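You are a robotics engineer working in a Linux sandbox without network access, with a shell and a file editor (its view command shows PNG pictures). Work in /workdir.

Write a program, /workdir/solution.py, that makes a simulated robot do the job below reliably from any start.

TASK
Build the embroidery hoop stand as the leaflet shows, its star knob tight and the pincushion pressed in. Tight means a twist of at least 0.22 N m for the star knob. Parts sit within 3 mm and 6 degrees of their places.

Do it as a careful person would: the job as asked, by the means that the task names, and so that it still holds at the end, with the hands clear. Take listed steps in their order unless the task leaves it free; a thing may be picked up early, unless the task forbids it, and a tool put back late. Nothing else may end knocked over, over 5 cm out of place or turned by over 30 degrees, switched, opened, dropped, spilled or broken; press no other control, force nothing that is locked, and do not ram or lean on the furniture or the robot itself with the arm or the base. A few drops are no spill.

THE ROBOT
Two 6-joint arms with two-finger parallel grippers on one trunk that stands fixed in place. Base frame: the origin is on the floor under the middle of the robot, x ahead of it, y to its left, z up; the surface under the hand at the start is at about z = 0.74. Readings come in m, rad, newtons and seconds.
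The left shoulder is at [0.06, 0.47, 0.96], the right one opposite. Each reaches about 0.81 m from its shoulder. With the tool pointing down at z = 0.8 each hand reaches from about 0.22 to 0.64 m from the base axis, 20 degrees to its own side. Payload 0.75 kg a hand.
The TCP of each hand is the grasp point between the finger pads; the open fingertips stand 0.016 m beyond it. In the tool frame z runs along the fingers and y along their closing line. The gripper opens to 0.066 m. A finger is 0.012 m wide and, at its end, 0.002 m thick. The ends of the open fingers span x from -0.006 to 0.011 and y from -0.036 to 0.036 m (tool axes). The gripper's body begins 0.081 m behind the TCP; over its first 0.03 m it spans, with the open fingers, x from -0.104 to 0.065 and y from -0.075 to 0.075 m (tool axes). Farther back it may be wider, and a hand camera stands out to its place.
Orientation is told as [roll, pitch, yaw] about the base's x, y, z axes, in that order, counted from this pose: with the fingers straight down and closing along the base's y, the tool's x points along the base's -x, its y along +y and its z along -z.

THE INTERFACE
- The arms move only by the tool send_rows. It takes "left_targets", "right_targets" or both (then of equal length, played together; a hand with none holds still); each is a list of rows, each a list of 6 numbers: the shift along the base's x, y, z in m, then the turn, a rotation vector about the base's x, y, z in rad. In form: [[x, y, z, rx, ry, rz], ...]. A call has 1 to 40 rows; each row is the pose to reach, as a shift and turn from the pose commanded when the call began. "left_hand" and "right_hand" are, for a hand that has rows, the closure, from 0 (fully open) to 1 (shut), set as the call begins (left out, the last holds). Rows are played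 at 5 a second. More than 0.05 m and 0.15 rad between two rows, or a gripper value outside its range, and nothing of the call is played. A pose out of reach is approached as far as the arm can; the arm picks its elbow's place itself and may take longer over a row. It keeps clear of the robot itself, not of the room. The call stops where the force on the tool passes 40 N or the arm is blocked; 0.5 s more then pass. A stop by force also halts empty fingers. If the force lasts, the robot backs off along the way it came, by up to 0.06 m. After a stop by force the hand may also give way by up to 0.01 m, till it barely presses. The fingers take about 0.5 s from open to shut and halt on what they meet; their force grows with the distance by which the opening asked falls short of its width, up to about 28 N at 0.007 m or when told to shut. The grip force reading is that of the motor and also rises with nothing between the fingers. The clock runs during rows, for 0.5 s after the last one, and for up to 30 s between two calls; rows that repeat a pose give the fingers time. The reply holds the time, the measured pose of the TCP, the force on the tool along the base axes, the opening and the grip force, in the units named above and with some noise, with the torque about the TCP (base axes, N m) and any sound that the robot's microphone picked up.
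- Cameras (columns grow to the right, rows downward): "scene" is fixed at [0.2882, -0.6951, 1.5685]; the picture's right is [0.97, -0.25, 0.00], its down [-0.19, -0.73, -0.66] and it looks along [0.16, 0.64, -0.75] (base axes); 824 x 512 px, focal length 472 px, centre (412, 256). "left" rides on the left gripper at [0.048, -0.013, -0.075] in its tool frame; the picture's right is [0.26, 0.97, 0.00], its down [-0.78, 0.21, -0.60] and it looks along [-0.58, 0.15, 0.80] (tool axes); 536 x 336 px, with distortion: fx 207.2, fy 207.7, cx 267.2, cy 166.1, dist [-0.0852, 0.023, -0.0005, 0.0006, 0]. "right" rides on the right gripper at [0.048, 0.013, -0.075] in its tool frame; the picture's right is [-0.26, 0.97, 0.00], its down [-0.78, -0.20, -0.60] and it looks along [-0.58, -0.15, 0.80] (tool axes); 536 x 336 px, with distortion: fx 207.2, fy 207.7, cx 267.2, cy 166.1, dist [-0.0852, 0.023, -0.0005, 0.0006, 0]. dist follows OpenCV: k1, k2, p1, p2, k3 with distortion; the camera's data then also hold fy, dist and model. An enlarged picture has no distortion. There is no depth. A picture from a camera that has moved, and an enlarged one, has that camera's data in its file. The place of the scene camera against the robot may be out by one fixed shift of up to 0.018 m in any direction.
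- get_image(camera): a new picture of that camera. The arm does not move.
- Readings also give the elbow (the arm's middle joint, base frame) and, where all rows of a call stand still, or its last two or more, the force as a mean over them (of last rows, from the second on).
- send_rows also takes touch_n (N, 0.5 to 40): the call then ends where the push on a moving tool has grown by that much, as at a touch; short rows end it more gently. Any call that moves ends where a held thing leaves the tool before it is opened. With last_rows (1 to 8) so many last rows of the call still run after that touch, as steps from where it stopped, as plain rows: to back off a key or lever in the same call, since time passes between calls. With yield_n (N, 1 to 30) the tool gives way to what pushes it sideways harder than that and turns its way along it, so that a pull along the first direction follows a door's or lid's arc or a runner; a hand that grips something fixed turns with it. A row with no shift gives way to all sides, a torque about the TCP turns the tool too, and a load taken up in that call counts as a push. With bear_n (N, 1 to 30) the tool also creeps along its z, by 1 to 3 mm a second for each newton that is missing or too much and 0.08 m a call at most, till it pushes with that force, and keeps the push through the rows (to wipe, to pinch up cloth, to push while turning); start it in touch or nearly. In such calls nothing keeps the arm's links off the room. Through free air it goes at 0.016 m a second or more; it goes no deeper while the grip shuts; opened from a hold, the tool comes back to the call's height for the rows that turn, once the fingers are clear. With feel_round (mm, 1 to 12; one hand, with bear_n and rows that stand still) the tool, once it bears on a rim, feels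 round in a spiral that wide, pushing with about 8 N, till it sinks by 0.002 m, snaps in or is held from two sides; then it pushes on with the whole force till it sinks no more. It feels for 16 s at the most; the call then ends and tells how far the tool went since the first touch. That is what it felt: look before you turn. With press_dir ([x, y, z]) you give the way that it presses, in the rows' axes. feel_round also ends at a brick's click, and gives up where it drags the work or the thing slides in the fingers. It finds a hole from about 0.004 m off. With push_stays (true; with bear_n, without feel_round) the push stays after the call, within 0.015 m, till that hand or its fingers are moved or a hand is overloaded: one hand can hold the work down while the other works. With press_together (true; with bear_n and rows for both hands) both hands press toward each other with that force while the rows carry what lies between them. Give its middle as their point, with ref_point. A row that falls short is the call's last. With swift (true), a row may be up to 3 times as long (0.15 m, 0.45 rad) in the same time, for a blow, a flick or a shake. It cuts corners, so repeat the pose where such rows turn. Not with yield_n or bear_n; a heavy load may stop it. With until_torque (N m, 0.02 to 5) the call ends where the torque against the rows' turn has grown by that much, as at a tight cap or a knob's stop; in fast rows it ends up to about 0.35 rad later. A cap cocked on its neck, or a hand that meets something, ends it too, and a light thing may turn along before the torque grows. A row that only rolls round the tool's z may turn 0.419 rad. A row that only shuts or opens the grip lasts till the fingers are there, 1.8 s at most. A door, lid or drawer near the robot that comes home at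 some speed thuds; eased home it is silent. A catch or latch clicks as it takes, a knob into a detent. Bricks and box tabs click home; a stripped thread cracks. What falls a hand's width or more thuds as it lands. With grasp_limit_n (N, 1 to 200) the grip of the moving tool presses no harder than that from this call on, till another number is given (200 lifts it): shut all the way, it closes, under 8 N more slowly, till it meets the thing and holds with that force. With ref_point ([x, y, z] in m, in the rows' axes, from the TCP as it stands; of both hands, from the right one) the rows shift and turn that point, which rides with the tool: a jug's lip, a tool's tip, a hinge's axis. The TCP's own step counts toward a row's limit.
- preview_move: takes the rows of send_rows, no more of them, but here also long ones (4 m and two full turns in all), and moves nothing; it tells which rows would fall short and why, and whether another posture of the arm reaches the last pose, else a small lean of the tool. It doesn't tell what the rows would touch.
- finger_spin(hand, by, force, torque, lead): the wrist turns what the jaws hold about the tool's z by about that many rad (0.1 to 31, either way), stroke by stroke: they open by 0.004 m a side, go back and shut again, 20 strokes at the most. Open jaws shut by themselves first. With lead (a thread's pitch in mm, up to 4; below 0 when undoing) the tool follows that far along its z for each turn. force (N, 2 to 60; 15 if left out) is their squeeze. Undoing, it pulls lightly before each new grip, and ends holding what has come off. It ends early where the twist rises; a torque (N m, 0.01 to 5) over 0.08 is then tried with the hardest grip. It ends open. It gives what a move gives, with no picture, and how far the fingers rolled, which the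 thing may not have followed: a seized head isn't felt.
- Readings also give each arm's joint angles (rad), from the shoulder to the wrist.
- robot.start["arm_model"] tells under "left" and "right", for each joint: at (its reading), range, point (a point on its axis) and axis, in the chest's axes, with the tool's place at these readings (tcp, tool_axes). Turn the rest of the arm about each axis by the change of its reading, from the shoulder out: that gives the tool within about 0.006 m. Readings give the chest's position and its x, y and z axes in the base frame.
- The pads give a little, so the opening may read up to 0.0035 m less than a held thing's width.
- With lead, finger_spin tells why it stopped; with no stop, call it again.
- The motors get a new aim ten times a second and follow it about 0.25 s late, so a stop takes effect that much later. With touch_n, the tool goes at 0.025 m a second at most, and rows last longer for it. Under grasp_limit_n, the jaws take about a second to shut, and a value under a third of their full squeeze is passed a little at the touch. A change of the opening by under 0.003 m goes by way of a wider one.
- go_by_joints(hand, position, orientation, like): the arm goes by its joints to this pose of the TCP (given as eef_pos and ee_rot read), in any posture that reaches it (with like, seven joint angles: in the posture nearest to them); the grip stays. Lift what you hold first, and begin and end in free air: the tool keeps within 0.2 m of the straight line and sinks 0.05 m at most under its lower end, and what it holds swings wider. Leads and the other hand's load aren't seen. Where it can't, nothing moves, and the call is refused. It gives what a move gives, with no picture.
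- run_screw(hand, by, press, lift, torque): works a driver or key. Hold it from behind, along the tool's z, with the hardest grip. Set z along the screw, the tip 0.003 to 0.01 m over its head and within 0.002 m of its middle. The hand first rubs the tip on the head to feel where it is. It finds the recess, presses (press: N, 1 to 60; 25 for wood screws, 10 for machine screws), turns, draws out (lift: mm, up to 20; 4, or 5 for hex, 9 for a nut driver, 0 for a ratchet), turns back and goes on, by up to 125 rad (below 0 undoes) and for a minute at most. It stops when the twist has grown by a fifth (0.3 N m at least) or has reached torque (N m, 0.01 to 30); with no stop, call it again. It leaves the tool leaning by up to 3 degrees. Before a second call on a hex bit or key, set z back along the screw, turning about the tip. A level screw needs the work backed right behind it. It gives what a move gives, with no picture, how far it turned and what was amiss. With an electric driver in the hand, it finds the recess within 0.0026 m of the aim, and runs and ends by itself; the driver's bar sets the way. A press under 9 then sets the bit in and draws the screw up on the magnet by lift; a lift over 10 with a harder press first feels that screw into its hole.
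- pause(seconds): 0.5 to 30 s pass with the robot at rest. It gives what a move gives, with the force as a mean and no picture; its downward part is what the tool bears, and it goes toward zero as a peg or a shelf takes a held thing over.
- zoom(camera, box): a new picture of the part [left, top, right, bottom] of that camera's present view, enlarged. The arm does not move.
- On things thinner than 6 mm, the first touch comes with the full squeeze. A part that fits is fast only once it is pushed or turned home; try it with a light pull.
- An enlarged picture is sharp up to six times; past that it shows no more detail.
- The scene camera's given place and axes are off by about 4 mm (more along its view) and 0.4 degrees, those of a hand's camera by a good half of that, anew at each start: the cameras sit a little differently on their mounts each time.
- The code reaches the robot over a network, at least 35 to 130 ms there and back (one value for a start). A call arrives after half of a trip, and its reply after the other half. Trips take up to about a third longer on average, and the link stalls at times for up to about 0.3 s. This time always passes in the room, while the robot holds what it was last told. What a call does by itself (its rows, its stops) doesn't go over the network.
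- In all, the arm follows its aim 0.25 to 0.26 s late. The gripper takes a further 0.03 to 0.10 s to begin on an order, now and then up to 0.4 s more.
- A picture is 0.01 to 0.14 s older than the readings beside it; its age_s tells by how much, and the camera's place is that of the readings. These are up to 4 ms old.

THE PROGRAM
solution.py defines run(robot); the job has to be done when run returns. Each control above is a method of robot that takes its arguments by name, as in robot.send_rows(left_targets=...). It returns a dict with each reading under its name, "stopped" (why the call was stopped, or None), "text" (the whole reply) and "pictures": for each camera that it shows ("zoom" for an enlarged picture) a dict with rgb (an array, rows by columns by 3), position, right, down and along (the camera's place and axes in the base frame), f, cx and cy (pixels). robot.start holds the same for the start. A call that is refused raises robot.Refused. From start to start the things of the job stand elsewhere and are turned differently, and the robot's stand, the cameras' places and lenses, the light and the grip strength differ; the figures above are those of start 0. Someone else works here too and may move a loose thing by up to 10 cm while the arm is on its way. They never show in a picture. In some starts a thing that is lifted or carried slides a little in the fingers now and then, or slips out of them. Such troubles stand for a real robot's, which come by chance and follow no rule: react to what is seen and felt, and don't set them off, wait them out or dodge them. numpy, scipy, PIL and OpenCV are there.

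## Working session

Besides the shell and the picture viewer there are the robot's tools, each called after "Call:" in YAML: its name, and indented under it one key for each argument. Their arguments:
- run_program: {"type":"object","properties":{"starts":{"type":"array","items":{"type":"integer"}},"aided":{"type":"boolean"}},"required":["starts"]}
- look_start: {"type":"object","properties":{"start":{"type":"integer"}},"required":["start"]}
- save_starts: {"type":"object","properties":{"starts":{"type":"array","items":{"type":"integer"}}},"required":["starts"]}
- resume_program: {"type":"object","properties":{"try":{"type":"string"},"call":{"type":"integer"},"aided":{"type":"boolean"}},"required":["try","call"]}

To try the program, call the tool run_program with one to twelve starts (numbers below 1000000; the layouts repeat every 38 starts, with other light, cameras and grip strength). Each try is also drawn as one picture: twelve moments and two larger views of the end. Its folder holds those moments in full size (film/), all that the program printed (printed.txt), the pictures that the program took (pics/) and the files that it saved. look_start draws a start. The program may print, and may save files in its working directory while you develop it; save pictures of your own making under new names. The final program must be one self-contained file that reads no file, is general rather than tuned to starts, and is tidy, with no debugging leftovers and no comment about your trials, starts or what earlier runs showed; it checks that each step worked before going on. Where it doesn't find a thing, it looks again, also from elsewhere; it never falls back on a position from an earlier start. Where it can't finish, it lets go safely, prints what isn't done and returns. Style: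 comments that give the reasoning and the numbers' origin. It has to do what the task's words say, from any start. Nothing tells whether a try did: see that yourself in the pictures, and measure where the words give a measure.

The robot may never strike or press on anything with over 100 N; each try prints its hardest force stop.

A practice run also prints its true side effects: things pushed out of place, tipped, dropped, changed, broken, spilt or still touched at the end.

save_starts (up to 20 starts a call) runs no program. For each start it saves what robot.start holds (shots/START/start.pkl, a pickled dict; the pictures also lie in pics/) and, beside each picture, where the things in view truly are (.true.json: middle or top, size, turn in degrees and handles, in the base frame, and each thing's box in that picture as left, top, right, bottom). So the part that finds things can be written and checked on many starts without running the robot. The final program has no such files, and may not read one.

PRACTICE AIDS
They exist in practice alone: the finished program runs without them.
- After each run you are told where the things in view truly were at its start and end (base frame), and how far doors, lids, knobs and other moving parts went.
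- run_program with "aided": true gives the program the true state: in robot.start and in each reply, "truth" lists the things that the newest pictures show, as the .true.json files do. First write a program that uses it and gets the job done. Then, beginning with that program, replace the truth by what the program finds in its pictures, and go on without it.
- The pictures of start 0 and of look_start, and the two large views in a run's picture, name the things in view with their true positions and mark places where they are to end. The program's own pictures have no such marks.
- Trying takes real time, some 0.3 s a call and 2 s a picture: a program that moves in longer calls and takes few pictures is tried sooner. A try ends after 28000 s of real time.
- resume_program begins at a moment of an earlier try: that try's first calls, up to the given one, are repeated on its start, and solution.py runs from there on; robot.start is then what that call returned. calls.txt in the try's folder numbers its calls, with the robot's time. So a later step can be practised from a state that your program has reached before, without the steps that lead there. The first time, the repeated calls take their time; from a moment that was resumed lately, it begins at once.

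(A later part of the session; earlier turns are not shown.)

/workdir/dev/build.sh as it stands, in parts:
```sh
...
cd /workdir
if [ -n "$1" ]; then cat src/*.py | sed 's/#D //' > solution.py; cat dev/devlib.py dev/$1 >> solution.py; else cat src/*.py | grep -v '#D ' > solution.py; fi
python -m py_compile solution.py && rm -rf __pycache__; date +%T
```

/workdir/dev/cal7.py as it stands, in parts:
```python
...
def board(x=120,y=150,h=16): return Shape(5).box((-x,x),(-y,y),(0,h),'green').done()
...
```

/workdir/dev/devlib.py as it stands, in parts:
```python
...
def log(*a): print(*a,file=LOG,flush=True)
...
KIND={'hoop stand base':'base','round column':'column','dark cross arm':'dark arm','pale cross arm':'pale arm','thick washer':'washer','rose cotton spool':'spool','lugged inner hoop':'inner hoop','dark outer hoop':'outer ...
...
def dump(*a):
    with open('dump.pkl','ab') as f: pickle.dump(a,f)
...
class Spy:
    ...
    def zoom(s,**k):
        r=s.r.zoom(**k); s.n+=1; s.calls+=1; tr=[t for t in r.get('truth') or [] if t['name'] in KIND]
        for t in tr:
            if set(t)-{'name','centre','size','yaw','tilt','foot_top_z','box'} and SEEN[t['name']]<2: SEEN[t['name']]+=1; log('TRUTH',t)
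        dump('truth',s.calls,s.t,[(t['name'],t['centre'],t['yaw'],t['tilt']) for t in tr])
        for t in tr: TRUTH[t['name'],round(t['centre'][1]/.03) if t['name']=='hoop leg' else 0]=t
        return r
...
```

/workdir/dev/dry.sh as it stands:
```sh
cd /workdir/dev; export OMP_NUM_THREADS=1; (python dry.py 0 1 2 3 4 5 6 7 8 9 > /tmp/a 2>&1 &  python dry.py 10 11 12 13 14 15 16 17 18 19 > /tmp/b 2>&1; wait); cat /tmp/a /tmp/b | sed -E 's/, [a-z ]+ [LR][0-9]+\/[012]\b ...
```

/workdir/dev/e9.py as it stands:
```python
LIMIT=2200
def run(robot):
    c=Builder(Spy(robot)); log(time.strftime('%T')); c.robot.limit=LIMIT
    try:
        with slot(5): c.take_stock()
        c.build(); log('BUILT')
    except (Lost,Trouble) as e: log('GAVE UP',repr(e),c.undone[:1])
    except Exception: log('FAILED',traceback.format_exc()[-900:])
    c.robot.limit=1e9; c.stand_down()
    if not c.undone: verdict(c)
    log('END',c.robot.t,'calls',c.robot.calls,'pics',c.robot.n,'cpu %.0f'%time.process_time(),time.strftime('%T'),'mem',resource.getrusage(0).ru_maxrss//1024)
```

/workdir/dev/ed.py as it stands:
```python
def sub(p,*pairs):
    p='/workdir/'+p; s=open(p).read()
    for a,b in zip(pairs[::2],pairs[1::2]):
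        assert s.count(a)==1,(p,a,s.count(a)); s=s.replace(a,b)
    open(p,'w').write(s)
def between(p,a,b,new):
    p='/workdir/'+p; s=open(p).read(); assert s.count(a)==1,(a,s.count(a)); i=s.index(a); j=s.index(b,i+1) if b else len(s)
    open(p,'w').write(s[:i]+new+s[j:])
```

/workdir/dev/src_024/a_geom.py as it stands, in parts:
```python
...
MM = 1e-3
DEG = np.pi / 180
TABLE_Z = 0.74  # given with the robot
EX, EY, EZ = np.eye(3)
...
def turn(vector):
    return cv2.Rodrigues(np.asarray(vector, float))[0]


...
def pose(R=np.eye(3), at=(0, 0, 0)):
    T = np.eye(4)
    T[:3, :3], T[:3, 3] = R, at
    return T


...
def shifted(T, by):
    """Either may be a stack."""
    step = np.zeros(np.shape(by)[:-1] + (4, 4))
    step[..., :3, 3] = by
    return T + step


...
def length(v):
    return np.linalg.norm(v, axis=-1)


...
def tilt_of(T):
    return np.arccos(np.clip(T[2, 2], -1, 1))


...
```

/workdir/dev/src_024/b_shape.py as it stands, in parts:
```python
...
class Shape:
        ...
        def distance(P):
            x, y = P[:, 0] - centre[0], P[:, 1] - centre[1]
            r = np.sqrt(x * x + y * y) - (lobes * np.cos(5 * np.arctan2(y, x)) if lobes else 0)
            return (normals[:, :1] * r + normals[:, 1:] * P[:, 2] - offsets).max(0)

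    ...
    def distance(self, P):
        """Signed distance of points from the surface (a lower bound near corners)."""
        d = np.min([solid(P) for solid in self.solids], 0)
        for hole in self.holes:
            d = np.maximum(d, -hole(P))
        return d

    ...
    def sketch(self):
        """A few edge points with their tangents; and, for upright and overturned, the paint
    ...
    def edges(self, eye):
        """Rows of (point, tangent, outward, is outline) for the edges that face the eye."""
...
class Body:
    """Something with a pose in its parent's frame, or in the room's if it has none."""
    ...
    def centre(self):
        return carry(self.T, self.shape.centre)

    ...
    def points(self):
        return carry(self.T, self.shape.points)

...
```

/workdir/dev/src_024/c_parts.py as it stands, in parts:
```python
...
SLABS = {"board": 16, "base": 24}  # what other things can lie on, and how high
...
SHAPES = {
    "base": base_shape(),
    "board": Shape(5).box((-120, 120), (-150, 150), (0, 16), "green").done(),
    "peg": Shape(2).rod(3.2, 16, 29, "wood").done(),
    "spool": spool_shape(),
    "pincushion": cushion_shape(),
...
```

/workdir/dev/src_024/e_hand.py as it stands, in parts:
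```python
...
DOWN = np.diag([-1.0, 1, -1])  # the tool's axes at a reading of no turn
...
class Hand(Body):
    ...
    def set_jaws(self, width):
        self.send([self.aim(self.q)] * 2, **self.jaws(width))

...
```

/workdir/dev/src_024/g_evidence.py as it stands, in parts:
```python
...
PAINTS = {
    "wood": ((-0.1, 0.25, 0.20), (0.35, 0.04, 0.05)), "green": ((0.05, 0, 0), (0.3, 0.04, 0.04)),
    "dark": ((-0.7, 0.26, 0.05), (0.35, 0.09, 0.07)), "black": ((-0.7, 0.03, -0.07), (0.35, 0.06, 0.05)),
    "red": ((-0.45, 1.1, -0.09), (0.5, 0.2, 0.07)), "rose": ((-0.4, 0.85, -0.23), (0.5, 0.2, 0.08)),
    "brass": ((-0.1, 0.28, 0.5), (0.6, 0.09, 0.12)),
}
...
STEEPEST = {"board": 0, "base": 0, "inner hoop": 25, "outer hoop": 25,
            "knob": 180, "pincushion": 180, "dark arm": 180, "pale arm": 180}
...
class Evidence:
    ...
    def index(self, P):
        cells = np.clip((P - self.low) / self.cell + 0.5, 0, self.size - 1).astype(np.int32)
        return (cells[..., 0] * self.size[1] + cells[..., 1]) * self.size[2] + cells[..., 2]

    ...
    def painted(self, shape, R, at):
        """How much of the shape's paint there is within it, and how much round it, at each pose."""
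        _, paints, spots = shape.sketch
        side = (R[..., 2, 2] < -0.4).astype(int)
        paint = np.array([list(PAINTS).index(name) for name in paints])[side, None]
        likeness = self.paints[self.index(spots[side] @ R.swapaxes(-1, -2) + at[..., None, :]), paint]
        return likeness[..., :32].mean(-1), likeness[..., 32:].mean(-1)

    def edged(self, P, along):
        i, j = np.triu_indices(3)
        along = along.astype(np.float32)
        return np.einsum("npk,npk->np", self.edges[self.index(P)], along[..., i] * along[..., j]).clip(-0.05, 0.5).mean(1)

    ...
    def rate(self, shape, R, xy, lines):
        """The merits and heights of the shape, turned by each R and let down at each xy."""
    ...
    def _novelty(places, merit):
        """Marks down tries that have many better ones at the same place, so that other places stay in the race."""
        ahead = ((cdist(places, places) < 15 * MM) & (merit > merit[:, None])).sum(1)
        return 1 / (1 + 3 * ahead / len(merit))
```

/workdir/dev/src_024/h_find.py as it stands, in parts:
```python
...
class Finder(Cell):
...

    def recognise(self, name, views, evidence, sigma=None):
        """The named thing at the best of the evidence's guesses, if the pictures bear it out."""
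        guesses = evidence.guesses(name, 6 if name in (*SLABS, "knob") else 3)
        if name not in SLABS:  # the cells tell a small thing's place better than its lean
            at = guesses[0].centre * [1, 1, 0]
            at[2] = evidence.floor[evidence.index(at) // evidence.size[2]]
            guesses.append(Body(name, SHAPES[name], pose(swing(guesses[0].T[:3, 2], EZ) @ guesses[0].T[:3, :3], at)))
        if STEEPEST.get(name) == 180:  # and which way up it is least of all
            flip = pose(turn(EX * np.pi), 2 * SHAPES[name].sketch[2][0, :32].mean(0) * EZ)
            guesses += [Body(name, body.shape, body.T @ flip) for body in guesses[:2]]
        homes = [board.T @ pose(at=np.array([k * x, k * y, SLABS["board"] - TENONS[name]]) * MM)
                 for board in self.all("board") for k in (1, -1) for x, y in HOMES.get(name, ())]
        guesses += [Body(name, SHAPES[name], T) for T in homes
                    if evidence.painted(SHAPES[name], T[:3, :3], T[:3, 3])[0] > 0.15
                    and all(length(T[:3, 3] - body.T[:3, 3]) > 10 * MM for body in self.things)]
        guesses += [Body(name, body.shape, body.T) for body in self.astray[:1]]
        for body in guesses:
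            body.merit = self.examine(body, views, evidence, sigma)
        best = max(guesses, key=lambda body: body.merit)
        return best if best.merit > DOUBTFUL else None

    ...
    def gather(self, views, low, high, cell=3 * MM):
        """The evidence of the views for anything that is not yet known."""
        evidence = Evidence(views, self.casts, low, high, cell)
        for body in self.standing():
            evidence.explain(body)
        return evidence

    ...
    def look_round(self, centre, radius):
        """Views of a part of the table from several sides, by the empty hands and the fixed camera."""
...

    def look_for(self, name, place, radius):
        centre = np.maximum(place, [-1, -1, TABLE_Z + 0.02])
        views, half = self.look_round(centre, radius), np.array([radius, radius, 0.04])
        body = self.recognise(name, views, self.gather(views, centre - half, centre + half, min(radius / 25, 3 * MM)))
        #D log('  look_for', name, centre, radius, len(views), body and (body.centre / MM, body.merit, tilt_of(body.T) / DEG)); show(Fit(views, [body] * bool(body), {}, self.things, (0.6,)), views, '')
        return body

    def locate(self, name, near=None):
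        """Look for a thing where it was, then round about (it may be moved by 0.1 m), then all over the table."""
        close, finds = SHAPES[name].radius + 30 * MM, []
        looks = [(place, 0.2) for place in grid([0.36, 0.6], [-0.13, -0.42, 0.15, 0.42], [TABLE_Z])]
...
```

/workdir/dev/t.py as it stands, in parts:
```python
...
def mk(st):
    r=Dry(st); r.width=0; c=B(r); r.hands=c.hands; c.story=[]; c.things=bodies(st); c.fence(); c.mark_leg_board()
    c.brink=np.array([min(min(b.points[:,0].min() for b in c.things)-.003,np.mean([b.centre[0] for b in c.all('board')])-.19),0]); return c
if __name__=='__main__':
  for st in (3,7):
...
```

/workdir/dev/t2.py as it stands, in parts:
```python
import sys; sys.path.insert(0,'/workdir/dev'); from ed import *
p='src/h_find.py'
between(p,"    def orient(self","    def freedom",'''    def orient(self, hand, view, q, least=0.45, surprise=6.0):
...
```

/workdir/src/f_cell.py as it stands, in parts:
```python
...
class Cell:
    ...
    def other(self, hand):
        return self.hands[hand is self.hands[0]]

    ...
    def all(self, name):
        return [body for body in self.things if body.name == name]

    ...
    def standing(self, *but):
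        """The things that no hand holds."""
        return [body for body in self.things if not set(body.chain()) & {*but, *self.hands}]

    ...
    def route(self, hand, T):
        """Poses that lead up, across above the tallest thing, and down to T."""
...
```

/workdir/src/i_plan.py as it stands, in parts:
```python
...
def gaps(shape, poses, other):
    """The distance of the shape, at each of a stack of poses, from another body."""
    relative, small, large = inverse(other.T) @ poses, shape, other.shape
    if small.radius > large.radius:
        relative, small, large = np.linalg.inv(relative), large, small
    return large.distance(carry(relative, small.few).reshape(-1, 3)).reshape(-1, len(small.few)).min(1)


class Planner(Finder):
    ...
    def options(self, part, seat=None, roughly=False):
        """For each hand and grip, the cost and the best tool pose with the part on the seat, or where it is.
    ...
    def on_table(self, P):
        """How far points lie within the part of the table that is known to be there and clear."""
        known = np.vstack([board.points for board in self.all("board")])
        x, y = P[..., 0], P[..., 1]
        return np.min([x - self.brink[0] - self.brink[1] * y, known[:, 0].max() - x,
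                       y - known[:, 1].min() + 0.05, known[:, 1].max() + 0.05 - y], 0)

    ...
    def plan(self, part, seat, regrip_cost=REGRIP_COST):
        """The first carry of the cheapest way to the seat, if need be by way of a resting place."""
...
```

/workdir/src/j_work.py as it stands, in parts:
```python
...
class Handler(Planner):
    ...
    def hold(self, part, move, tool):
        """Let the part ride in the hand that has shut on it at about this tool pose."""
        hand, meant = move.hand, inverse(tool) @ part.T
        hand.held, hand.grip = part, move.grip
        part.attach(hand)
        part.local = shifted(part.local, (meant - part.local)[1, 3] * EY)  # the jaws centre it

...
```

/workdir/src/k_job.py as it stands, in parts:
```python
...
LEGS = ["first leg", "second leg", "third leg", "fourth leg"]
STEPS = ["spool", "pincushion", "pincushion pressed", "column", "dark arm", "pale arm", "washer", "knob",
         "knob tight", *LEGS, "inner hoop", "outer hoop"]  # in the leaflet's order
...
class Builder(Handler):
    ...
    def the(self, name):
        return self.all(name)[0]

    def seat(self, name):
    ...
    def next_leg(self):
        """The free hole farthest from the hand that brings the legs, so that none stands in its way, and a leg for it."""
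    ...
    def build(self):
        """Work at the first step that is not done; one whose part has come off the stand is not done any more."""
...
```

```bash
cd /workdir; sh dev/dry.sh | cut -c1-330
```

```text
0 t=670  cpu 14: slide [-0.07  0.01  0.49] [0.54 0.66], dark a* L10/3, slide [-0.07  0.01  0.49] [0.54 0.66], spin 0.0, spin 0.0, spin 0.0
1 t=691  cpu 12: slide [-0.12  0.01 -0.  ] [0.58 0.55], slide [-0.12  0.01 -0.  ] [0.58 0.55], column R45/4, pale a L80/inf, SHOVE, spin 0.0, spin 0.0, spin 0.0
2 t=699  cpu 14: slide [-0.13 -0.02  0.49] [0.65 0.56], column* L0/1, slide [-0.13 -0.02  0.49] [0.65 0.56], knob* L30/3, slide [-0.13 -0.02  0.49] [0.65 0.56], spin 0.2, spin 0.2, spin 0.2
3 t=712  cpu 13: slide [-0.15 -0.    0.  ] [0.53 0.59], pincus L50/10, spin 0.0, spin 0.0, spin 0.0
4 t=638  cpu 9: slide [-0.09 -0.01  0.  ] [0.68 0.56], dark a L45/3, spin 0.3, spin 0.3, spin 0.3
5 t=675  cpu 10: slide [-0.12  0.02  0.  ] [0.55 0.61], spin 0.0, spin 0.0, spin 0.0
6 t=718  cpu 13: slide [-0.04  0.01  0.24] [0.56 0.67], spin 0.2, spin 0.2, spin 0.2, leg R45/3, outer * R0/6
7 t=707  cpu 15: slide [-0.07 -0.01  0.  ] [0.56 0.64], dark a* L0/4, slide [-0.07 -0.01  0.  ] [0.56 0.64], pincus L50/6, spin 0.2, spin 0.2, spin 0.2, outer * R0/5
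8 t=681  cpu 11: slide [ 0.  0. -0.] [0.54 0.68], spool* R10/4, spin 0.0, spin 0.0, spin 0.0, leg R45/3
9 t=656  cpu 10: slide [-0.14  0.08  0.24] [0.56 0.63], spin 0.2, spin 0.2, spin 0.2
10 t=636  cpu 12: slide [-0.09  0.01 -0.49] [0.56 0.61], pincus R45/4, slide [-0.09  0.01 -0.49] [0.56 0.61], pale a L0/3, knob R40/3, spin 0.3, spin 0.3, spin 0.3
11 t=784  cpu 16: slide [-0.1   0.01 -0.49] [0.55 0.79], column* R10/4, knob* R10/5, spin 0.0, spin 0.0, spin 0.0, leg L45/3, leg* R10/6, leg R50/3, outer * R20/7
12 t=682  cpu 12: slide [-0.08 -0.02 -0.  ] [0.55 0.57], knob R80/14, spin 0.1, spin 0.1, spin 0.1
13 t=653  cpu 10: slide [-0.09 -0.03  0.  ] [0.56 0.6 ], spin 0.2, spin 0.2, spin 0.2
14 t=764  cpu 21: slide [-0.16 -0.04 -0.24] [0.62 0.57], column* L0/1, slide [-0.16 -0.04 -0.24] [0.62 0.57], washer* L10/2, slide [-0.16 -0.04 -0.24] [0.62 0.57], knob* R0/2, slide [-0.16 -0.04 -0.24] [0.62 0.57], spin 0.3, spin 0.3, spin 0.3
15 t=731  cpu 16: slide [-0.09 -0.    0.  ] [0.55 0.64], pale a* L0/3, slide [-0.09 -0.    0.  ] [0.55 0.64], washer R40/4, spin 0.0, spin 0.0, spin 0.0, outer * R0/5
16 t=730  cpu 15: slide [-0.09  0.02  0.  ] [0.56 0.61], washer* L0/2, slide [-0.09  0.02  0.  ] [0.56 0.61], knob* R20/2, slide [-0.09  0.02  0.  ] [0.56 0.61], column R45/4, spin 0.3, spin 0.3, spin 0.3, outer  R10/3
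17 t=657  cpu 9: slide [-0.04  0.    0.24] [0.56 0.63], spin 0.2, spin 0.2, spin 0.2
18 t=659  cpu 9: slide [-0.01 -0.04 -0.  ] [0.65 0.56], dark a L40/3, spin 0.2, spin 0.2, spin 0.2
19 t=648  cpu 10: slide [-0.08 -0.    0.  ] [0.56 0.59], spin 0.2, spin 0.2, spin 0.2
```

```bash
cd /workdir; cat src/g_evidence.py | sed -n 1,175p
```

```text
# ---------------------------------------------------------------- searching the table

# Mean and spread of each paint in View's channels, with a green board as white and the
# brighter parts of the picture as brightness 0.
PAINTS = {
    "wood": ((-0.1, 0.25, 0.20), (0.35, 0.04, 0.05)), "green": ((0.05, 0, 0), (0.3, 0.04, 0.04)),
    "dark": ((-0.7, 0.26, 0.05), (0.35, 0.09, 0.07)), "black": ((-0.7, 0.03, -0.07), (0.35, 0.06, 0.05)),
    "red": ((-0.45, 1.1, -0.09), (0.5, 0.2, 0.07)), "rose": ((-0.4, 0.85, -0.23), (0.5, 0.2, 0.08)),
    "brass": ((-0.1, 0.28, 0.5), (0.6, 0.09, 0.12)),
}
TABLE_HUE = np.array([0.31, 0.2])
# How far from upright a thing can come to rest (degrees); the others look alike upside down.
STEEPEST = {"board": 0, "base": 0, "inner hoop": 25, "outer hoop": 25,
            "knob": 180, "pincushion": 180, "dark arm": 180, "pale arm": 180}


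def paint_maps(views, casts):
    """For each view, how like each paint its pixels are, at half size.

    Exposure differs from picture to picture and the colour cast from camera to
    camera; both are read off the work area, which is mostly bare table.
    casts keeps each camera's first one, as closer views may show no table.
    """
    colours = []
    for view in views:
        uv = view.project(AREA)[0]
        uv = uv[view.holds(uv)].astype(int)
        colours.append(np.vstack([view.image[uv[:, 1], uv[:, 0]], view.image[50::100, 50::200].reshape(-1, 3)]))
    for view, own in zip(views, colours):
        hues = np.vstack([c for v, c in zip(views, colours) if v.camera.name == view.camera.name])[:, 1:]
        cast = np.median(hues[np.argsort(length(hues - TABLE_HUE - 0.03))[:len(hues) // 3]], 0) - TABLE_HUE
        cast = casts.setdefault(view.camera.name, cast)
        image = cv2.pyrDown(view.image) - np.r_[np.percentile(own[:, 0], 70), cast].astype(np.float32)
        yield [np.exp(-0.5 * (((image - mean) / width) ** 2).sum(2)) for mean, width in np.float32(list(PAINTS.values()))]


class Evidence:
    """What the views show between two corners of the table, gathered in cells above it.

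    A cell holds the edge that the views see through it, as a quadratic form of
    its direction, and the paints. Only where a thing really is do the views
    agree, and any pose of a shape can be rated by looking up a few cells.
    """

    def __init__(self, views, casts, low, high, cell=3 * MM):
        self.low, self.cell = np.r_[low[:2], TABLE_Z], cell
        axes = [np.arange(a, b, cell) for a, b in zip(self.low, np.maximum(high, [-1, -1, TABLE_Z + 0.062]))]
        self.size = np.array([len(axis) for axis in axes])
        self.columns = grid(axes[0], axes[1], [TABLE_Z])
        self.floor = np.full(len(self.columns), TABLE_Z)
        sums = np.zeros((len(self.columns), self.size[2], 7 + len(PAINTS)), np.float32)
        i, j = np.triu_indices(3)
        for view, paints in zip(views, paint_maps(views, casts)):
            uv, depth = view.project(self.columns + 20 * MM * EZ)
            seen = np.flatnonzero((np.abs(uv / view.size - 0.5) < 0.55).all(1) & (view.f / depth > 330))
            for live in np.array_split(seen, len(seen) // 5000 + 1) if len(seen) else ():
                level = int(np.clip(np.log2(0.6 * cell * view.f / np.median(depth[live])) + 0.5, 0, 5))
                at = view.project(self.columns[live, None] + (axes[2] - TABLE_Z)[:, None] * EZ)[0]
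                R, slant = view.camera.T[:3, :3], (uv[live] - view.c) / view.f
                a, b = ((R[:, k] - slant[:, k:k + 1] * R[:, 2]).astype(np.float32) for k in (0, 1))
                norm = np.where(i == j, -2, -4).astype(np.float32) / (a * a + b * b).sum(1, keepdims=True)
                forms = np.stack([a[:, i] * a[:, j] - b[:, i] * b[:, j], a[:, i] * b[:, j] + b[:, i] * a[:, j]], 1)
                layers = [sample(view.field(level), at / 2 ** level) @ (forms * norm[:, None])]
                layers += [sample(paint, at / 2) for paint in paints] + [np.ones(at.shape[:2], np.float32)]
                sums[live] += np.dstack(layers) * view.holds(at)[..., None]
        sums += np.r_[0.1 * (i == j), [0.05] * len(PAINTS), 0.5].astype(np.float32)  # an unseen cell may hold anything
        sums /= sums[..., -1:].copy()
        self.edges, self.paints = np.split(sums.reshape(-1, sums.shape[2]), [6], 1)

    def index(self, P):
        cells = np.clip((P - self.low) / self.cell + 0.5, 0, self.size - 1).astype(np.int32)
        return (cells[..., 0] * self.size[1] + cells[..., 1]) * self.size[2] + cells[..., 2]

    def explain(self, body):
        """Take out what a known thing accounts for; a slab becomes a floor for others."""
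        around = grid(*[(-self.cell, 0, self.cell)] * 3)
        edges = carry(body.T, np.vstack([body.shape.sharp[:, :3], body.shape.points]))
        self.edges[self.index(edges[:, None] + around)] = 0
        paint = self.paints[:, list(PAINTS).index(body.shape.sketch[1][0])]
        if body.name in SLABS:
            within = -body.distance(self.columns + 8 * MM * EZ)
            self.floor[within > 3 * MM] = TABLE_Z + SLABS[body.name] * MM
            paint[np.repeat(within > -5 * MM, self.size[2])] *= 0.3 if body.name == "base" else 0
        else:
            paint[self.index(body.points[:, None] + around)] = 0

    def painted(self, shape, R, at):
        """How much of the shape's paint there is within it, and how much round it, at each pose."""
        _, paints, spots = shape.sketch
        side = (R[..., 2, 2] < -0.4).astype(int)
        paint = np.array([list(PAINTS).index(name) for name in paints])[side, None]
        likeness = self.paints[self.index(spots[side] @ R.swapaxes(-1, -2) + at[..., None, :]), paint]
        return likeness[..., :32].mean(-1), likeness[..., 32:].mean(-1)

    def edged(self, P, along):
        i, j = np.triu_indices(3)
        along = along.astype(np.float32)
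        return np.einsum("npk,npk->np", self.edges[self.index(P)], along[..., i] * along[..., j]).clip(-0.05, 0.5).mean(1)

    def brink(self):
        """The table's front edge, where the wood begins, as (x at y = 0, slope)."""
        lines, y = grid(np.arange(0.2, 0.42, 2 * MM), np.arange(-0.2, 0.2, 0.005)), np.arange(-0.45, 0.45, 0.01)
        P = (lines[:, :1] + lines[:, 1:] * y)[..., None] * EX + y[:, None] * EY + TABLE_Z * EZ
        wood = [self.paints[self.index(P + k * 12 * MM * EX), list(PAINTS).index("wood")].mean(1) for k in (1, -1)]
        return lines[np.argmax(self.edged(P, 0 * P + EY) * (wood[0] - wood[1]).clip(0))]

    def spin(self, body):
        """Turn a nearly round thing about its axis until its lugs, lobes or clamp are where they are seen."""
        lines = body.shape.sharp
        poses = np.array([body.T @ upright(0, angle) for angle in np.arange(0, 360, 2) * DEG])
        turned = poses[:, :3, :3].swapaxes(1, 2)
        P = lines[:, :3] @ turned + poses[:, None, :3, 3]
        merit = self.edged(P, lines[:, 3:6] @ turned)
        if body.name == "outer hoop":
            clamp = length(lines[:, :2]) > 86 * MM
            merit += 0.3 * self.paints[self.index(P[:, clamp]), list(PAINTS).index("brass")].mean(1)
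        body.local = poses[merit.argmax()]

    def rate(self, shape, R, xy, lines):
        """The merits and heights of the shape, turned by each R and let down at each xy."""
        turned = R.swapaxes(1, 2)
        P = lines[:, :3] @ turned + np.c_[xy, np.zeros(len(xy))][:, None]
        height = (self.floor[self.index(P) // self.size[2]] - P[..., 2]).max(1) + shape.low[2]
        P[..., 2] += height[:, None]
        within, around = self.painted(shape, R, np.c_[xy, height])
        return self.edged(P, lines[:, 3:6] @ turned) * (0.03 + np.maximum(within - 0.6 * around, 0)), height

    def guesses(self, name, count):
        """The likeliest poses of the named thing, best first and unlike each other."""
        shape, steepest = SHAPES[name], STEEPEST.get(name, 90) * DEG
        lines, rng = shape.sketch[0], np.random.default_rng(0)
        tilts = np.minimum(np.r_[np.zeros(1500), rng.uniform(0, steepest, 3000), [np.pi / 2] * 500], steepest)
        spins = rng.uniform(0, 2 * np.pi, (2, len(tilts)))
        turns = Rotation.from_euler("ZXZ", np.c_[spins[0], tilts, spins[1]]).as_matrix()
        turns = turns[(np.ptp(turns[:, 2] @ lines[:, :3].T, axis=1) < 0.055) | (tilts == 0)]  # else it would fall
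        # Each try puts some edge point of the shape over a cell that holds an edge and some of its paint.
        paint = self.paints[:, list(PAINTS).index(shape.sketch[1][0])]
        edge = np.sqrt(np.einsum("nk,nk->n", self.edges, self.edges))
        lure = (edge * (paint + 0.02) ** 2).reshape(len(self.columns), -1).max(1).astype(float) + 1e-9
        R = turns[rng.integers(len(turns), size=40000)]
        xy = self.columns[rng.choice(len(lure), len(R), p=lure / lure.sum()), :2] \
            - np.einsum("nij,nj->ni", R[:, :2], lines[rng.integers(len(lines), size=len(R)), :3])
        merit = np.concatenate([self.rate(shape, R[k:k + 2000], xy[k:k + 2000], lines)[0] for k in range(0, len(R), 2000)])
        # The best then climb by random steps, in the end rated by all their edges.
        for keep, step in ((1500, 6), (500, 5), (200, 4), (200, 2.5), (60, 2), (60, 1)):
            best = np.argsort(-merit)[:keep]
            R, xy = R[best], xy[best]
            lines = lines if keep > 100 else np.vstack([lines, shape.sharp[::2, :6]])
            merit = self.rate(shape, R, xy, lines)[0]
            for k in range(16):
                swivel = rng.normal(size=(keep, 3)) * [steepest > 0, steepest > 0, 1] * 0.6 * step * MM / shape.radius
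                new_R = Rotation.from_rotvec(swivel).as_matrix() @ R
                new_xy = xy + rng.normal(size=(keep, 2)) * 0.6 * step * MM + ((R - new_R) @ shape.centre)[:, :2]
                if k % 4 == 0:
                    spin = np.pi if k == 0 else rng.uniform(0, 2 * np.pi, (keep, 1))
                    new_R, new_xy = R @ Rotation.from_rotvec(spin * EZ).as_matrix(), xy
                new = self.rate(shape, new_R, new_xy, lines)[0]
                better = new > merit
                R[better], xy[better], merit[better] = new_R[better], new_xy[better], new[better]
            merit = merit * self._novelty(xy + (R @ shape.centre)[:, :2], merit)
        found = []
        for k, height in zip(np.argsort(-merit), self.rate(shape, R, xy, lines)[1][np.argsort(-merit)]):
            body = Body(name, shape, pose(R[k], np.r_[xy[k], height]))
            #D body.merit = merit[k]
            if len(found) < count and all(other.distance(body.points).max() > 1.5 * self.cell for other in found):
                found.append(body)
        return found

    @staticmethod
    def _novelty(places, merit):
        """Marks down tries that have many better ones at the same place, so that other places stay in the race."""
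        ahead = ((cdist(places, places) < 15 * MM) & (merit > merit[:, None])).sum(1)
        return 1 / (1 + 3 * ahead / len(merit))
```

```bash
cd /workdir/dev; cat > lie.py <<'E'
"""Planner coverage for parts lying on their sides at random places."""
from t import *
def staged(st,upto):
    c=mk(st); full=list(STEPS)
    STEPS[:]=full[:full.index(upto)] or ['spool']
    try: c.build()
    finally: STEPS[:]=full
    if upto=='spool': c.done={}
    return c
def lay(c,p,rng,tilt):
    for _ in range(999):
        R=turn(EZ*rng.uniform(0,6.28))@turn(EX*tilt*DEG); Q=p.shape.points@R.T
        at=np.array([rng.uniform(.3,.66),rng.uniform(-.42,.3),0])
        for fl in (0,.016,.024):
            T=pose(R,at-R@p.shape.centre*[1,1,0]+EZ*(TABLE_Z+fl-Q[:,2].min())); p.parent=None; p.local=T
            if min(b.distance(p.points).min() for b in c.standing(p)+c.no_go)>-.0003 and c.on_table(p.points).min()>0 and (fl==0 or min(b.distance([[*p.centre[:2],TABLE_Z+fl-.003]])[0] for b in c.standing(p))<0): return fl
if __name__=='__main__':
  step=sys.argv[1].replace('_',' '); tilt=float(sys.argv[2]); rng=np.random.default_rng(1)
  for st in map(int,sys.argv[3:]):
    c=staged(st,step); p,seat=c.next_leg() if step in LEGS else (c.the(step),c.seat(step)); out=[]
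    for k in range(8):
        fl=lay(c,p,rng,tilt); t=time.time(); m=c.plan(p,seat)
        gap=min(gaps(p.shape,shifted(p.T,3*MM*EZ)[None],b)[0] for b in c.standing(p) if not (b.name in SLABS and SLABS[b.name]*MM<=fl+1e-4))
        out.append('%.0f,%.0f,%.0f gap%.0f:%s'%(p.centre[0]*100,p.centre[1]*100,fl*1000,gap*1000,'INF(src %.0f)'%c.options(p)[0].min() if m.cost==np.inf else '%s%.0f/%.0f%s'%(m.hand.name[0],tilt_of(m.grip.hold@pose(DOWN))/DEG,m.cost,'*'*(m.seat is not seat))))
    print(step,st,' | '.join(out),flush=True)
E
export OMP_NUM_THREADS=1; (python lie.py third_leg 90 0 2 4 5 7 9 11 > /tmp/a 2>&1 & (python lie.py spool 90 0 2 4 5; python lie.py column 90 0 2 4 5;  python lie.py pincushion 55 0 2 4 ) > /tmp/b 2>&1; wait); cat /tmp/a /tmp/b
```

```text
third leg 0 58,-20,16 gap6:r80/9 | 35,-13,16 gap27:l40/2 | 39,12,24 gap9:INF(src inf) | 47,29,16 gap26:l40/2 | 34,3,0 gap6:r40/2 | 52,24,16 gap39:l40/2 | 53,19,16 gap57:l40/2 | 48,12,24 gap19:l30/2
third leg 2 62,-8,0 gap73:r60/5 | 45,0,24 gap2:INF(src inf) | 62,6,0 gap7:INF(src inf) | 50,-28,16 gap27:r70/6 | 54,-9,0 gap9:INF(src inf) | 41,-0,24 gap19:INF(src inf) | 48,-36,16 gap4:r40/2 | 38,-32,0 gap10:r70/7
third leg 4 34,11,16 gap64:l40/2 | 44,-25,16 gap18:r40/2 | 44,28,16 gap0:l40/2 | 53,-15,24 gap21:r70/6 | 46,-27,16 gap2:r40/2 | 39,19,16 gap81:l40/2 | 59,3,0 gap18:l50/4 | 43,-8,24 gap1:INF(src inf)
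third leg 5 38,-2,24 gap19:INF(src inf) | 58,2,0 gap84:r45/5 | 56,1,0 gap61:INF(src inf) | 36,27,16 gap105:l40/3 | 40,-32,16 gap31:r40/2 | 36,-28,16 gap10:r50/3 | 46,27,16 gap65:l40/2 | 59,6,0 gap30:INF(src inf)
third leg 7 43,-35,16 gap2:r30/2 | 44,-18,16 gap3:r40/2 | 45,-36,16 gap16:r30/2 | 58,24,16 gap6:l80/9 | 32,27,16 gap89:l30/2 | 50,-2,24 gap19:INF(src inf) | 44,-2,24 gap4:INF(src inf) | 53,0,0 gap5:INF(src inf)
third leg 9 32,-36,16 gap15:r30/2 | 51,16,16 gap35:l80/8 | 40,17,16 gap43:l40/2 | 35,16,16 gap32:l45/3 | 39,-6,0 gap17:INF(src inf) | 47,-3,24 gap19:r30/1 | 58,-22,16 gap5:INF(src inf) | 49,-20,16 gap12:r50/5
third leg 11 47,-15,16 gap8:r30/7* | 63,6,0 gap46:INF(src inf) | 46,-10,16 gap24:l40/3 | 47,-14,16 gap4:r30/7* | 53,-14,16 gap42:r70/12* | 45,-20,16 gap9:r50/9* | 64,27,0 gap-1:INF(src inf) | 42,-3,16 gap60:l30/1
spool 0 58,-20,16 gap6:r60/7 | 35,-13,16 gap23:r55/4 | 47,29,16 gap43:l45/5 | 34,3,0 gap25:l45/4 | 52,24,16 gap51:l45/4 | 53,19,16 gap26:l45/4 | 48,12,24 gap56:l45/4 | 60,7,24 gap158:l50/6
spool 2 37,16,0 gap4:l40/6* | 62,-8,0 gap16:r50/4 | 45,0,24 gap41:l40/7* | 62,6,0 gap7:INF(src inf) | 44,-19,0 gap14:r45/3 | 53,-15,24 gap92:INF(src inf) | 54,-11,24 gap106:r30/2 | 50,-28,16 gap3:INF(src inf)
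spool 4 39,-24,16 gap1:r40/2 | 39,13,16 gap4:INF(src 2) | 35,-15,0 gap10:r45/3 | 60,10,16 gap56:l40/2 | 46,-16,0 gap32:r70/6 | 41,-0,24 gap77:r30/1 | 58,15,16 gap40:l45/3 | 53,-15,0 gap32:r50/5
spool 5 48,-41,16 gap28:r30/2 | 39,19,16 gap30:l40/2 | 59,3,0 gap79:l45/3 | 57,-40,16 gap6:r30/1 | 38,-2,24 gap149:r40/2 | 58,2,0 gap91:r40/4 | 56,1,0 gap69:r50/3 | 37,7,24 gap91:l30/2
column 0 58,-20,16 gap1:r40/6 | 35,-13,16 gap22:l30/1 | 47,29,16 gap42:l30/2 | 34,3,0 gap18:l30/1 | 52,24,16 gap46:l30/1 | 53,19,16 gap25:l30/1 | 48,12,24 gap48:l30/1 | 60,7,24 gap84:l40/4
column 2 37,16,0 gap4:l40/2 | 62,-8,0 gap12:r50/4 | 45,0,24 gap62:l40/2 | 62,6,0 gap5:INF(src inf) | 44,-19,0 gap8:r40/3 | 54,-9,24 gap7:r60/5 | 37,-22,0 gap5:r30/1 | 58,15,16 gap2:l40/3
column 4 53,-15,0 gap26:r45/4 | 59,3,0 gap27:l40/3 | 43,-8,24 gap41:r30/1 | 58,2,0 gap19:r45/4 | 58,-24,16 gap3:r40/3 | 49,2,24 gap86:l40/5 | 36,27,16 gap22:l30/2 | 40,-32,16 gap5:r50/3
column 5 46,27,16 gap43:l30/1 | 59,6,0 gap49:l55/6 | 39,-23,16 gap17:r30/1 | 34,11,24 gap54:l30/1 | 52,-40,16 gap1:r45/3 | 55,-31,16 gap38:r40/2 | 41,-40,16 gap4:r30/2 | 57,-18,16 gap19:r30/1
pincushion 0 58,-20,16 gap7:r60/6 | 35,-13,16 gap32:r20/1 | 47,29,16 gap45:l30/2 | 34,3,0 gap20:l40/2 | 52,24,16 gap52:l30/2 | 53,19,16 gap28:l45/3 | 48,12,24 gap50:l30/2 | 60,7,24 gap93:INF(src 2)
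pincushion 2 37,16,0 gap7:l45/3 | 62,-8,0 gap17:r30/6 | 45,0,24 gap41:r30/1 | 62,6,0 gap8:INF(src inf) | 44,-19,0 gap13:r40/2 | 54,-9,24 gap9:r60/6 | 46,-16,24 gap45:r40/2 | 37,-22,0 gap5:r20/1
pincushion 4 41,-0,24 gap65:l30/3 | 58,15,16 gap43:l40/4 | 53,-15,0 gap31:r55/6 | 59,3,0 gap32:l20/1 | 43,-8,24 gap46:l20/2 | 38,-2,24 gap39:r10/1 | 58,2,0 gap25:INF(src inf) | 56,1,0 gap3:INF(src inf)
```

```bash
cd /workdir; sed -n 1,75p src/d_vision.py; grep -n "class Body" -A48 src/b_shape.py
```

```text
# ---------------------------------------------------------------- fitting shapes to pictures

FAINT = 0.02  # grain and noise have slopes of about 0.01 a pixel, real edges of 0.03 and more


def camera_pose(picture):
    axes = np.column_stack([picture["right"], picture["down"], picture["along"]])
    u, _, vt = np.linalg.svd(axes)
    return pose(u @ vt, picture["position"])


def sample(image, uv):
    """Bilinear values at (rows, columns, 2) places; pixel centres lie at half numbers."""
    uv = (uv - 0.5).astype(np.float32)
    return cv2.remap(image, uv[..., 0], uv[..., 1], cv2.INTER_LINEAR, borderMode=cv2.BORDER_CONSTANT)


class View:
    """An enlarged (so undistorted) picture and the camera body that took it."""

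    # Log brightness and two log colour ratios. The ratios count more, as shadows
    # and wood grain hardly change them.
    CHANNELS = np.array([[1 / 3, 1 / 3, 1 / 3], [1.3, -1.3, 0], [0, 1.0, -1.0]], np.float32)

    def __init__(self, picture, camera):
        self.rgb, self.camera = picture["rgb"], camera
        self.f, self.c = picture["f"], np.array([picture["cx"], picture["cy"]])
        self.size = np.array(self.rgb.shape[1::-1])
        self.image = cv2.transform(np.log(self.rgb.astype(np.float32) + 30), self.CHANNELS)
        self.covered = np.zeros(self.rgb.shape[:2], np.uint8)  # where the robot is in the way
        self._fields = []

    @functools.lru_cache(12)
    def slopes(self, level):
        """The picture's gradient across and down, at 1 / 2**level of its size."""
        w, h = self.size >> level
        image = cv2.resize(self.image[:h << level, :w << level], (w, h), interpolation=cv2.INTER_AREA)
        image = cv2.GaussianBlur(image, (0, 0), 0.6 if level else 0.9)
        return [cv2.Sobel(image, -1, dx, 1 - dx, scale=1 / 8) for dx in (1, 0)]

    def field(self, level):
        """Edge directions (as doubled angles), smeared over about 2**level pixels."""
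        if not self._fields:
            gx, gy = self.slopes(0)
            power = (gx * gx + gy * gy).sum(2, keepdims=True)
            doubled = np.dstack([(gx * gx - gy * gy).sum(2), 2 * (gx * gy).sum(2)])
            self._fields.append(doubled * power / (power ** 2 + FAINT ** 4))
            self._fields[0][self.covered > 0] = 0
        while len(self._fields) <= level:
            w, h = self.size >> len(self._fields)
            blurred = cv2.GaussianBlur(self._fields[-1], (0, 0), 1.4)[:2 * h, :2 * w]
            self._fields.append(1.6 * cv2.resize(blurred, (w, h), interpolation=cv2.INTER_AREA))
        return self._fields[level]

    def agreement(self, uv, normal, blur):
        """How well edges with these normals agree with the picture within blur pixels of uv."""
        level = int(np.clip(np.log2(blur) + 0.5, 0, 5))
        found = sample(self.field(level), uv / 2 ** level)
        nx, ny = normal[..., 0], normal[..., 1]
        return np.clip(found[..., 0] * (nx * nx - ny * ny) + found[..., 1] * 2 * nx * ny, -0.3, 1)

    @property
    def eye(self):
        return self.camera.T[:3, 3]

    def project(self, P):
        Q = carry(inverse(self.camera.T), P)
        depth = np.maximum(Q[..., 2], 1 * MM)
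        return self.c + self.f * Q[..., :2] / depth[..., None], depth

    def holds(self, uv):
        inside = np.clip(uv, 3, self.size - 3)
        return (uv == inside).all(-1) & (self.covered[inside[..., 1].astype(int), inside[..., 0].astype(int)] == 0)

    def cover(self, points):
169:class Body:
170-    """Something with a pose in its parent's frame, or in the room's if it has none."""
171-
172-    def __init__(self, name, shape=None, local=np.eye(4), parent=None, margin=0.0):
173-        self.name, self.shape, self.local, self.parent = name, shape, local, parent
174-        self.home = local  # where on its parent it was put
175-        self.margin = margin  # how much larger than its shape it may look
176-        self.plain = 0.56  # true matches bear out 0.6 to 0.8 of the edges, false ones up to 0.5
177-
178-    @property
179-    def T(self):
180-        return self.local if self.parent is None else self.parent.T @ self.local
181-
182-    @property
183-    def centre(self):
184-        return carry(self.T, self.shape.centre)
185-
186-    @property
187-    def points(self):
188-        return carry(self.T, self.shape.points)
189-
190-    def chain(self):
191-        return [self] + (self.parent.chain() if self.parent else [])
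192-
193-    def attach(self, parent, T=None):
194-        """Let it ride on another body, or on none, from where it is or from the pose T."""
195-        T = self.T if T is None else T
196-        self.parent = parent
197-        self.home = self.local = T if parent is None else inverse(parent.T) @ T
198-
199-    def distance(self, P):
200-        return self.shape.distance(carry(inverse(self.T), P))
201-
202-
```

```bash
cd /workdir/dev; cat > /tmp/e.py <<'E'
from ed import *
between('src/g_evidence.py','    def rate(self, shape','    @staticmethod','''    def rate(self, shape, R, at, lines):
        """The merits and places of the shape, turned by each R and put at each place, or on the floor above that."""
        turned = R.swapaxes(1, 2)
        P = lines[:, :3] @ turned + at[:, None]
        lift = ((self.floor[self.index(P) // self.size[2]] - P[..., 2]).max(1, keepdims=True) + shape.low[2]).clip(0) * EZ
        within, around = self.painted(shape, R, at + lift)
        return self.edged(P + lift[:, None], lines[:, 3:6] @ turned) * (0.03 + np.maximum(within - 0.6 * around, 0)), at + lift

    def guesses(self, name, count, perched=False):
        """The likeliest poses of the named thing, on the floor or perched on others; best first and unlike each other."""
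        shape, steepest = SHAPES[name], max(STEEPEST.get(name, 90), 75 * perched) * DEG
        lines, rng = shape.sketch[0], np.random.default_rng(0)
        tilts = np.minimum(np.r_[np.zeros(1500), rng.uniform(0, steepest, 3000), [np.pi / 2] * 500], steepest)
        spins = rng.uniform(0, 2 * np.pi, (2, len(tilts)))
        turns = Rotation.from_euler("ZXZ", np.c_[spins[0], tilts, spins[1]]).as_matrix()
        turns = turns[(np.ptp(turns[:, 2] @ lines[:, :3].T, axis=1) < 0.055) | (tilts == 0) | perched]  # else it would fall
        # Each try puts some edge point of the shape at a cell that holds an edge and some of its paint.
        paint = self.paints[:, list(PAINTS).index(shape.sketch[1][0])]
        lure = (np.sqrt(np.einsum("nk,nk->n", self.edges, self.edges)) * (paint + 0.02) ** 2).reshape(len(self.columns), -1)
        lure = (lure if perched else lure.max(1, keepdims=True)).astype(float) + 1e-9
        R = turns[rng.integers(len(turns), size=40000)]
        column, layer = np.divmod(rng.choice(lure.size, len(R), p=lure.ravel() / lure.sum()), lure.shape[1])
        at = self.columns[column] + self.cell * layer[:, None] * EZ \\
            - np.einsum("nij,nj->ni", R, lines[rng.integers(len(lines), size=len(R)), :3])
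        at[:, 2] *= perched
        merit = np.concatenate([self.rate(shape, R[k:k + 2000], at[k:k + 2000], lines)[0] for k in range(0, len(R), 2000)])
        # The best then climb by random steps, in the end rated by all their edges.
        for keep, step in ((1500, 6), (500, 5), (200, 4), (200, 2.5), (60, 2), (60, 1)):
            best = np.argsort(-merit)[:keep]
            R, at = R[best], at[best]
            lines = lines if keep > 100 else np.vstack([lines, shape.sharp[::2, :6]])
            merit = self.rate(shape, R, at, lines)[0]
            for k in range(16):
                swivel = rng.normal(size=(keep, 3)) * [steepest > 0, steepest > 0, 1] * 0.6 * step * MM / shape.radius
                new_R = Rotation.from_rotvec(swivel).as_matrix() @ R
                new_at = at + rng.normal(size=(keep, 3)) * 0.6 * step * MM + (R - new_R) @ shape.centre
                if k % 4 == 0:
                    spin = np.pi if k == 0 else rng.uniform(0, 2 * np.pi, (keep, 1))
                    new_R, new_at = R @ Rotation.from_rotvec(spin * EZ).as_matrix(), at
                new = self.rate(shape, new_R, new_at, lines)[0]
                better = new > merit
                R[better], at[better], merit[better] = new_R[better], new_at[better], new[better]
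            merit = merit * self._novelty((at + R @ shape.centre)[:, :2], merit)
        found, places = [], self.rate(shape, R, at, lines)[1]
        for k in np.argsort(-merit):
            body = Body(name, shape, pose(R[k], places[k]))
            #D body.merit = merit[k]
            if len(found) < count and all(other.distance(body.points).max() > 1.5 * self.cell for other in found):
                found.append(body)
        return found

''')
sub('src/h_find.py','def recognise(self, name, views, evidence, sigma=None):','def recognise(self, name, views, evidence, sigma=None, perched=False):',
'''        homes = [board.T @ pose(''','''        if perched and name not in SLABS:
            guesses += evidence.guesses(name, 4, perched)
        homes = [board.T @ pose(''')
between('src/h_find.py','    def look_for(self','        #D log(\'  look_for','''    def look_for(self, name, place, radius):
        """Look for a thing within the radius, on the table and on whatever stands there."""
        around = np.vstack([body.points for body in self.standing()])
        top = around[length(around[:, :2] - place[:2]) < radius, 2].max(initial=TABLE_Z) + 0.02
        centre = np.r_[place[:2], np.clip(place[2], TABLE_Z + 0.02, top)]
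        views = self.look_round(centre, radius)
        #D keep_look(self, name, views, centre, radius, top)
        evidence = self.gather(views, centre - radius, np.r_[centre[:2] + radius, top + 0.02], min(radius / 25, 3 * MM))
        body = self.recognise(name, views, evidence, perched=True)
''')
E
PYTHONPATH=. python /tmp/e.py
cat >> common.py <<'E'
def keep_look(*a): pass
E
cat >> devlib.py <<'E'
NLOOK=[0]; LAST={}
def keep_look(c,name,views,centre,radius,top):
    NLOOK[0]+=1
    pickle.dump(dict(name=name,centre=centre,radius=radius,top=top,casts=c.casts,things=[(b.name,b.T) for b in c.standing()],astray=[(b.name,b.T) for b in c.astray],truth=LAST.get('truth'),
      views=[(cv2.imencode('.png',v.rgb)[1],v.f,v.c,v.camera.name,v.camera.T,np.packbits(v.covered>0)) for v in views]),open('look%02d.pkl'%NLOOK[0],'wb'))
    tr=[t for t in LAST.get('truth') or [] if KIND[t['name']]==name and all(length(b.centre-t['centre'])>.03 for b in c.all(name))]
    log('  LOOK',NLOOK[0],'truth',[(t['centre'],t['tilt']) for t in tr][-2:],'base diff',[(c.all('base')[0].centre-t['centre'])*1000 for t in LAST.get('truth') or [] if KIND[t['name']]=='base' and c.all('base')][-1:])
E
python - <<'E'
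from ed import *
sub('dev/devlib.py',"        dump('truth',s.calls","        LAST['log']=LAST.get('log',[])[-6:]+[tr]; LAST['truth']=list({(t['name'],*np.round(np.array(t['centre'])/.004)):t for x in LAST['log'] for t in x}.values())\n        dump('truth',s.calls")
E
(sed 's/LIMIT=2200/LIMIT=2900/; s/c=Builder(Spy(robot))/c=Dropper(Spy(robot))/' e9.py; cat <<'E'
class Dropper(Builder):
    def __init__(s,r):
        super().__init__(r); g=s.rng=np.random.default_rng(int(1e7*abs(sum(r.start['left_eef_pos'])+sum(r.start['right_wrist_force']))))
        s.pending=[g.choice(['spool','pincushion','column']),g.choice(['dark arm','pale arm','washer','knob','knob']),'leg','leg',g.choice(['inner hoop','outer hoop'])]; s.skip=g.integers(4); log('DROPS',s.pending,s.skip)
    def fly(s,hand,route,**o):
        p=hand.held
        if p and p.name in s.pending and (p.name!='leg' or sum(k in s.done for k in LEGS)>=s.skip):
            s.pending.remove(p.name); k=min(int(len(route)*s.rng.uniform(.25,1.1))+1,len(route))
            if p.name=='leg': s.skip=min(s.skip+1,3)
            super().fly(hand,route[:k],**o); log('DROP',p.name,'%d/%d'%(k,len(route)),p.centre,'t',s.robot.t)
            hand.set_jaws(hand.width+6*MM); hand.set_jaws(0); route=route[k:] or route[-1:]
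        super().fly(hand,route,**o)
E
) > e12.py; sh build.sh e12.py; cat replay.py | head -40
```

```text
00:54:06
"""Offline replay of a run's recorded readings and pictures (commands are ignored)."""
from common import *
import json,resource
from PIL import Image
class End(Exception): pass
class Replay:
    class Refused(Exception): pass
    def __init__(s,run):
        s.dir=f'/workdir/runs/{run}'; s.start=pickle.load(open(f'/workdir/shots/{int(run.split("start")[1])}/start.pkl','rb'))
        s.r=dict(s.start,stopped=None,text=''); s.calls=s.t=0
        sent=iter([d for d in dumps(run) if d[0]=='sent']); s.state={}; s.shots=[]; s.files=sorted(int(os.path.basename(f).split('_')[0]) for f in glob.glob(s.dir+'/pics/*zoom.png'))
        for l in open(s.dir+'/calls.txt'):
            n,t,_,what=l.split()[:4]
            if what=='send_rows':
                d=next(sent,None)
                if d: s.state[d[1]]=d
            if what=='zoom': s.shots.append((int(n),dict(s.state)))
    def sync(s):
        s.r=dict(s.r)
        for h in s.hands:
            d=s.shots[0][1].get(h.name)
            if d is None: continue
            T=h.tool(d[3]); q=d[3]; g=1 if h.name=='right' else -1
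            s.r[h.name+'_eef_pos']=T[:3,3]; s.r[h.name+'_ee_rot']=Rotation.from_matrix(T[:3,:3]@DOWN).as_euler('xyz')
            s.r[h.name+'_joint angles']=[g*q[0],q[1]-.1955,0,q[2]+.1955,g*q[3],q[4],g*q[5]]
        return s.r
    def send_rows(s,**k): return s.sync()
    go_by_joints=send_rows
    def zoom(s,**k):
        s.shots.pop(0); n=s.files.pop(0); p=json.load(open(f'{s.dir}/pics/{n:03d}_zoom.json')); p['rgb']=np.array(Image.open(f'{s.dir}/pics/{n:03d}_zoom.png').convert('RGB'))
        return dict(pictures=dict(zoom=p))
Hand.drive=lambda s,path,**o: s.send([s.aim(q) for q in path],**o)
class C(Builder):
    def find_again(s,b): print('  again',b.name,'%.2f tilt %.0f'%(b.merit,tilt_of(b.T)/DEG))
    def locate(s,n,*a): print('  MISSING',n); raise End
def mem(): return resource.getrusage(resource.RUSAGE_SELF).ru_maxrss//1024
def stock(run):
    r=Replay(run); c=C(r); r.hands=c.hands
    try: c.take_stock()
    except End: pass
```

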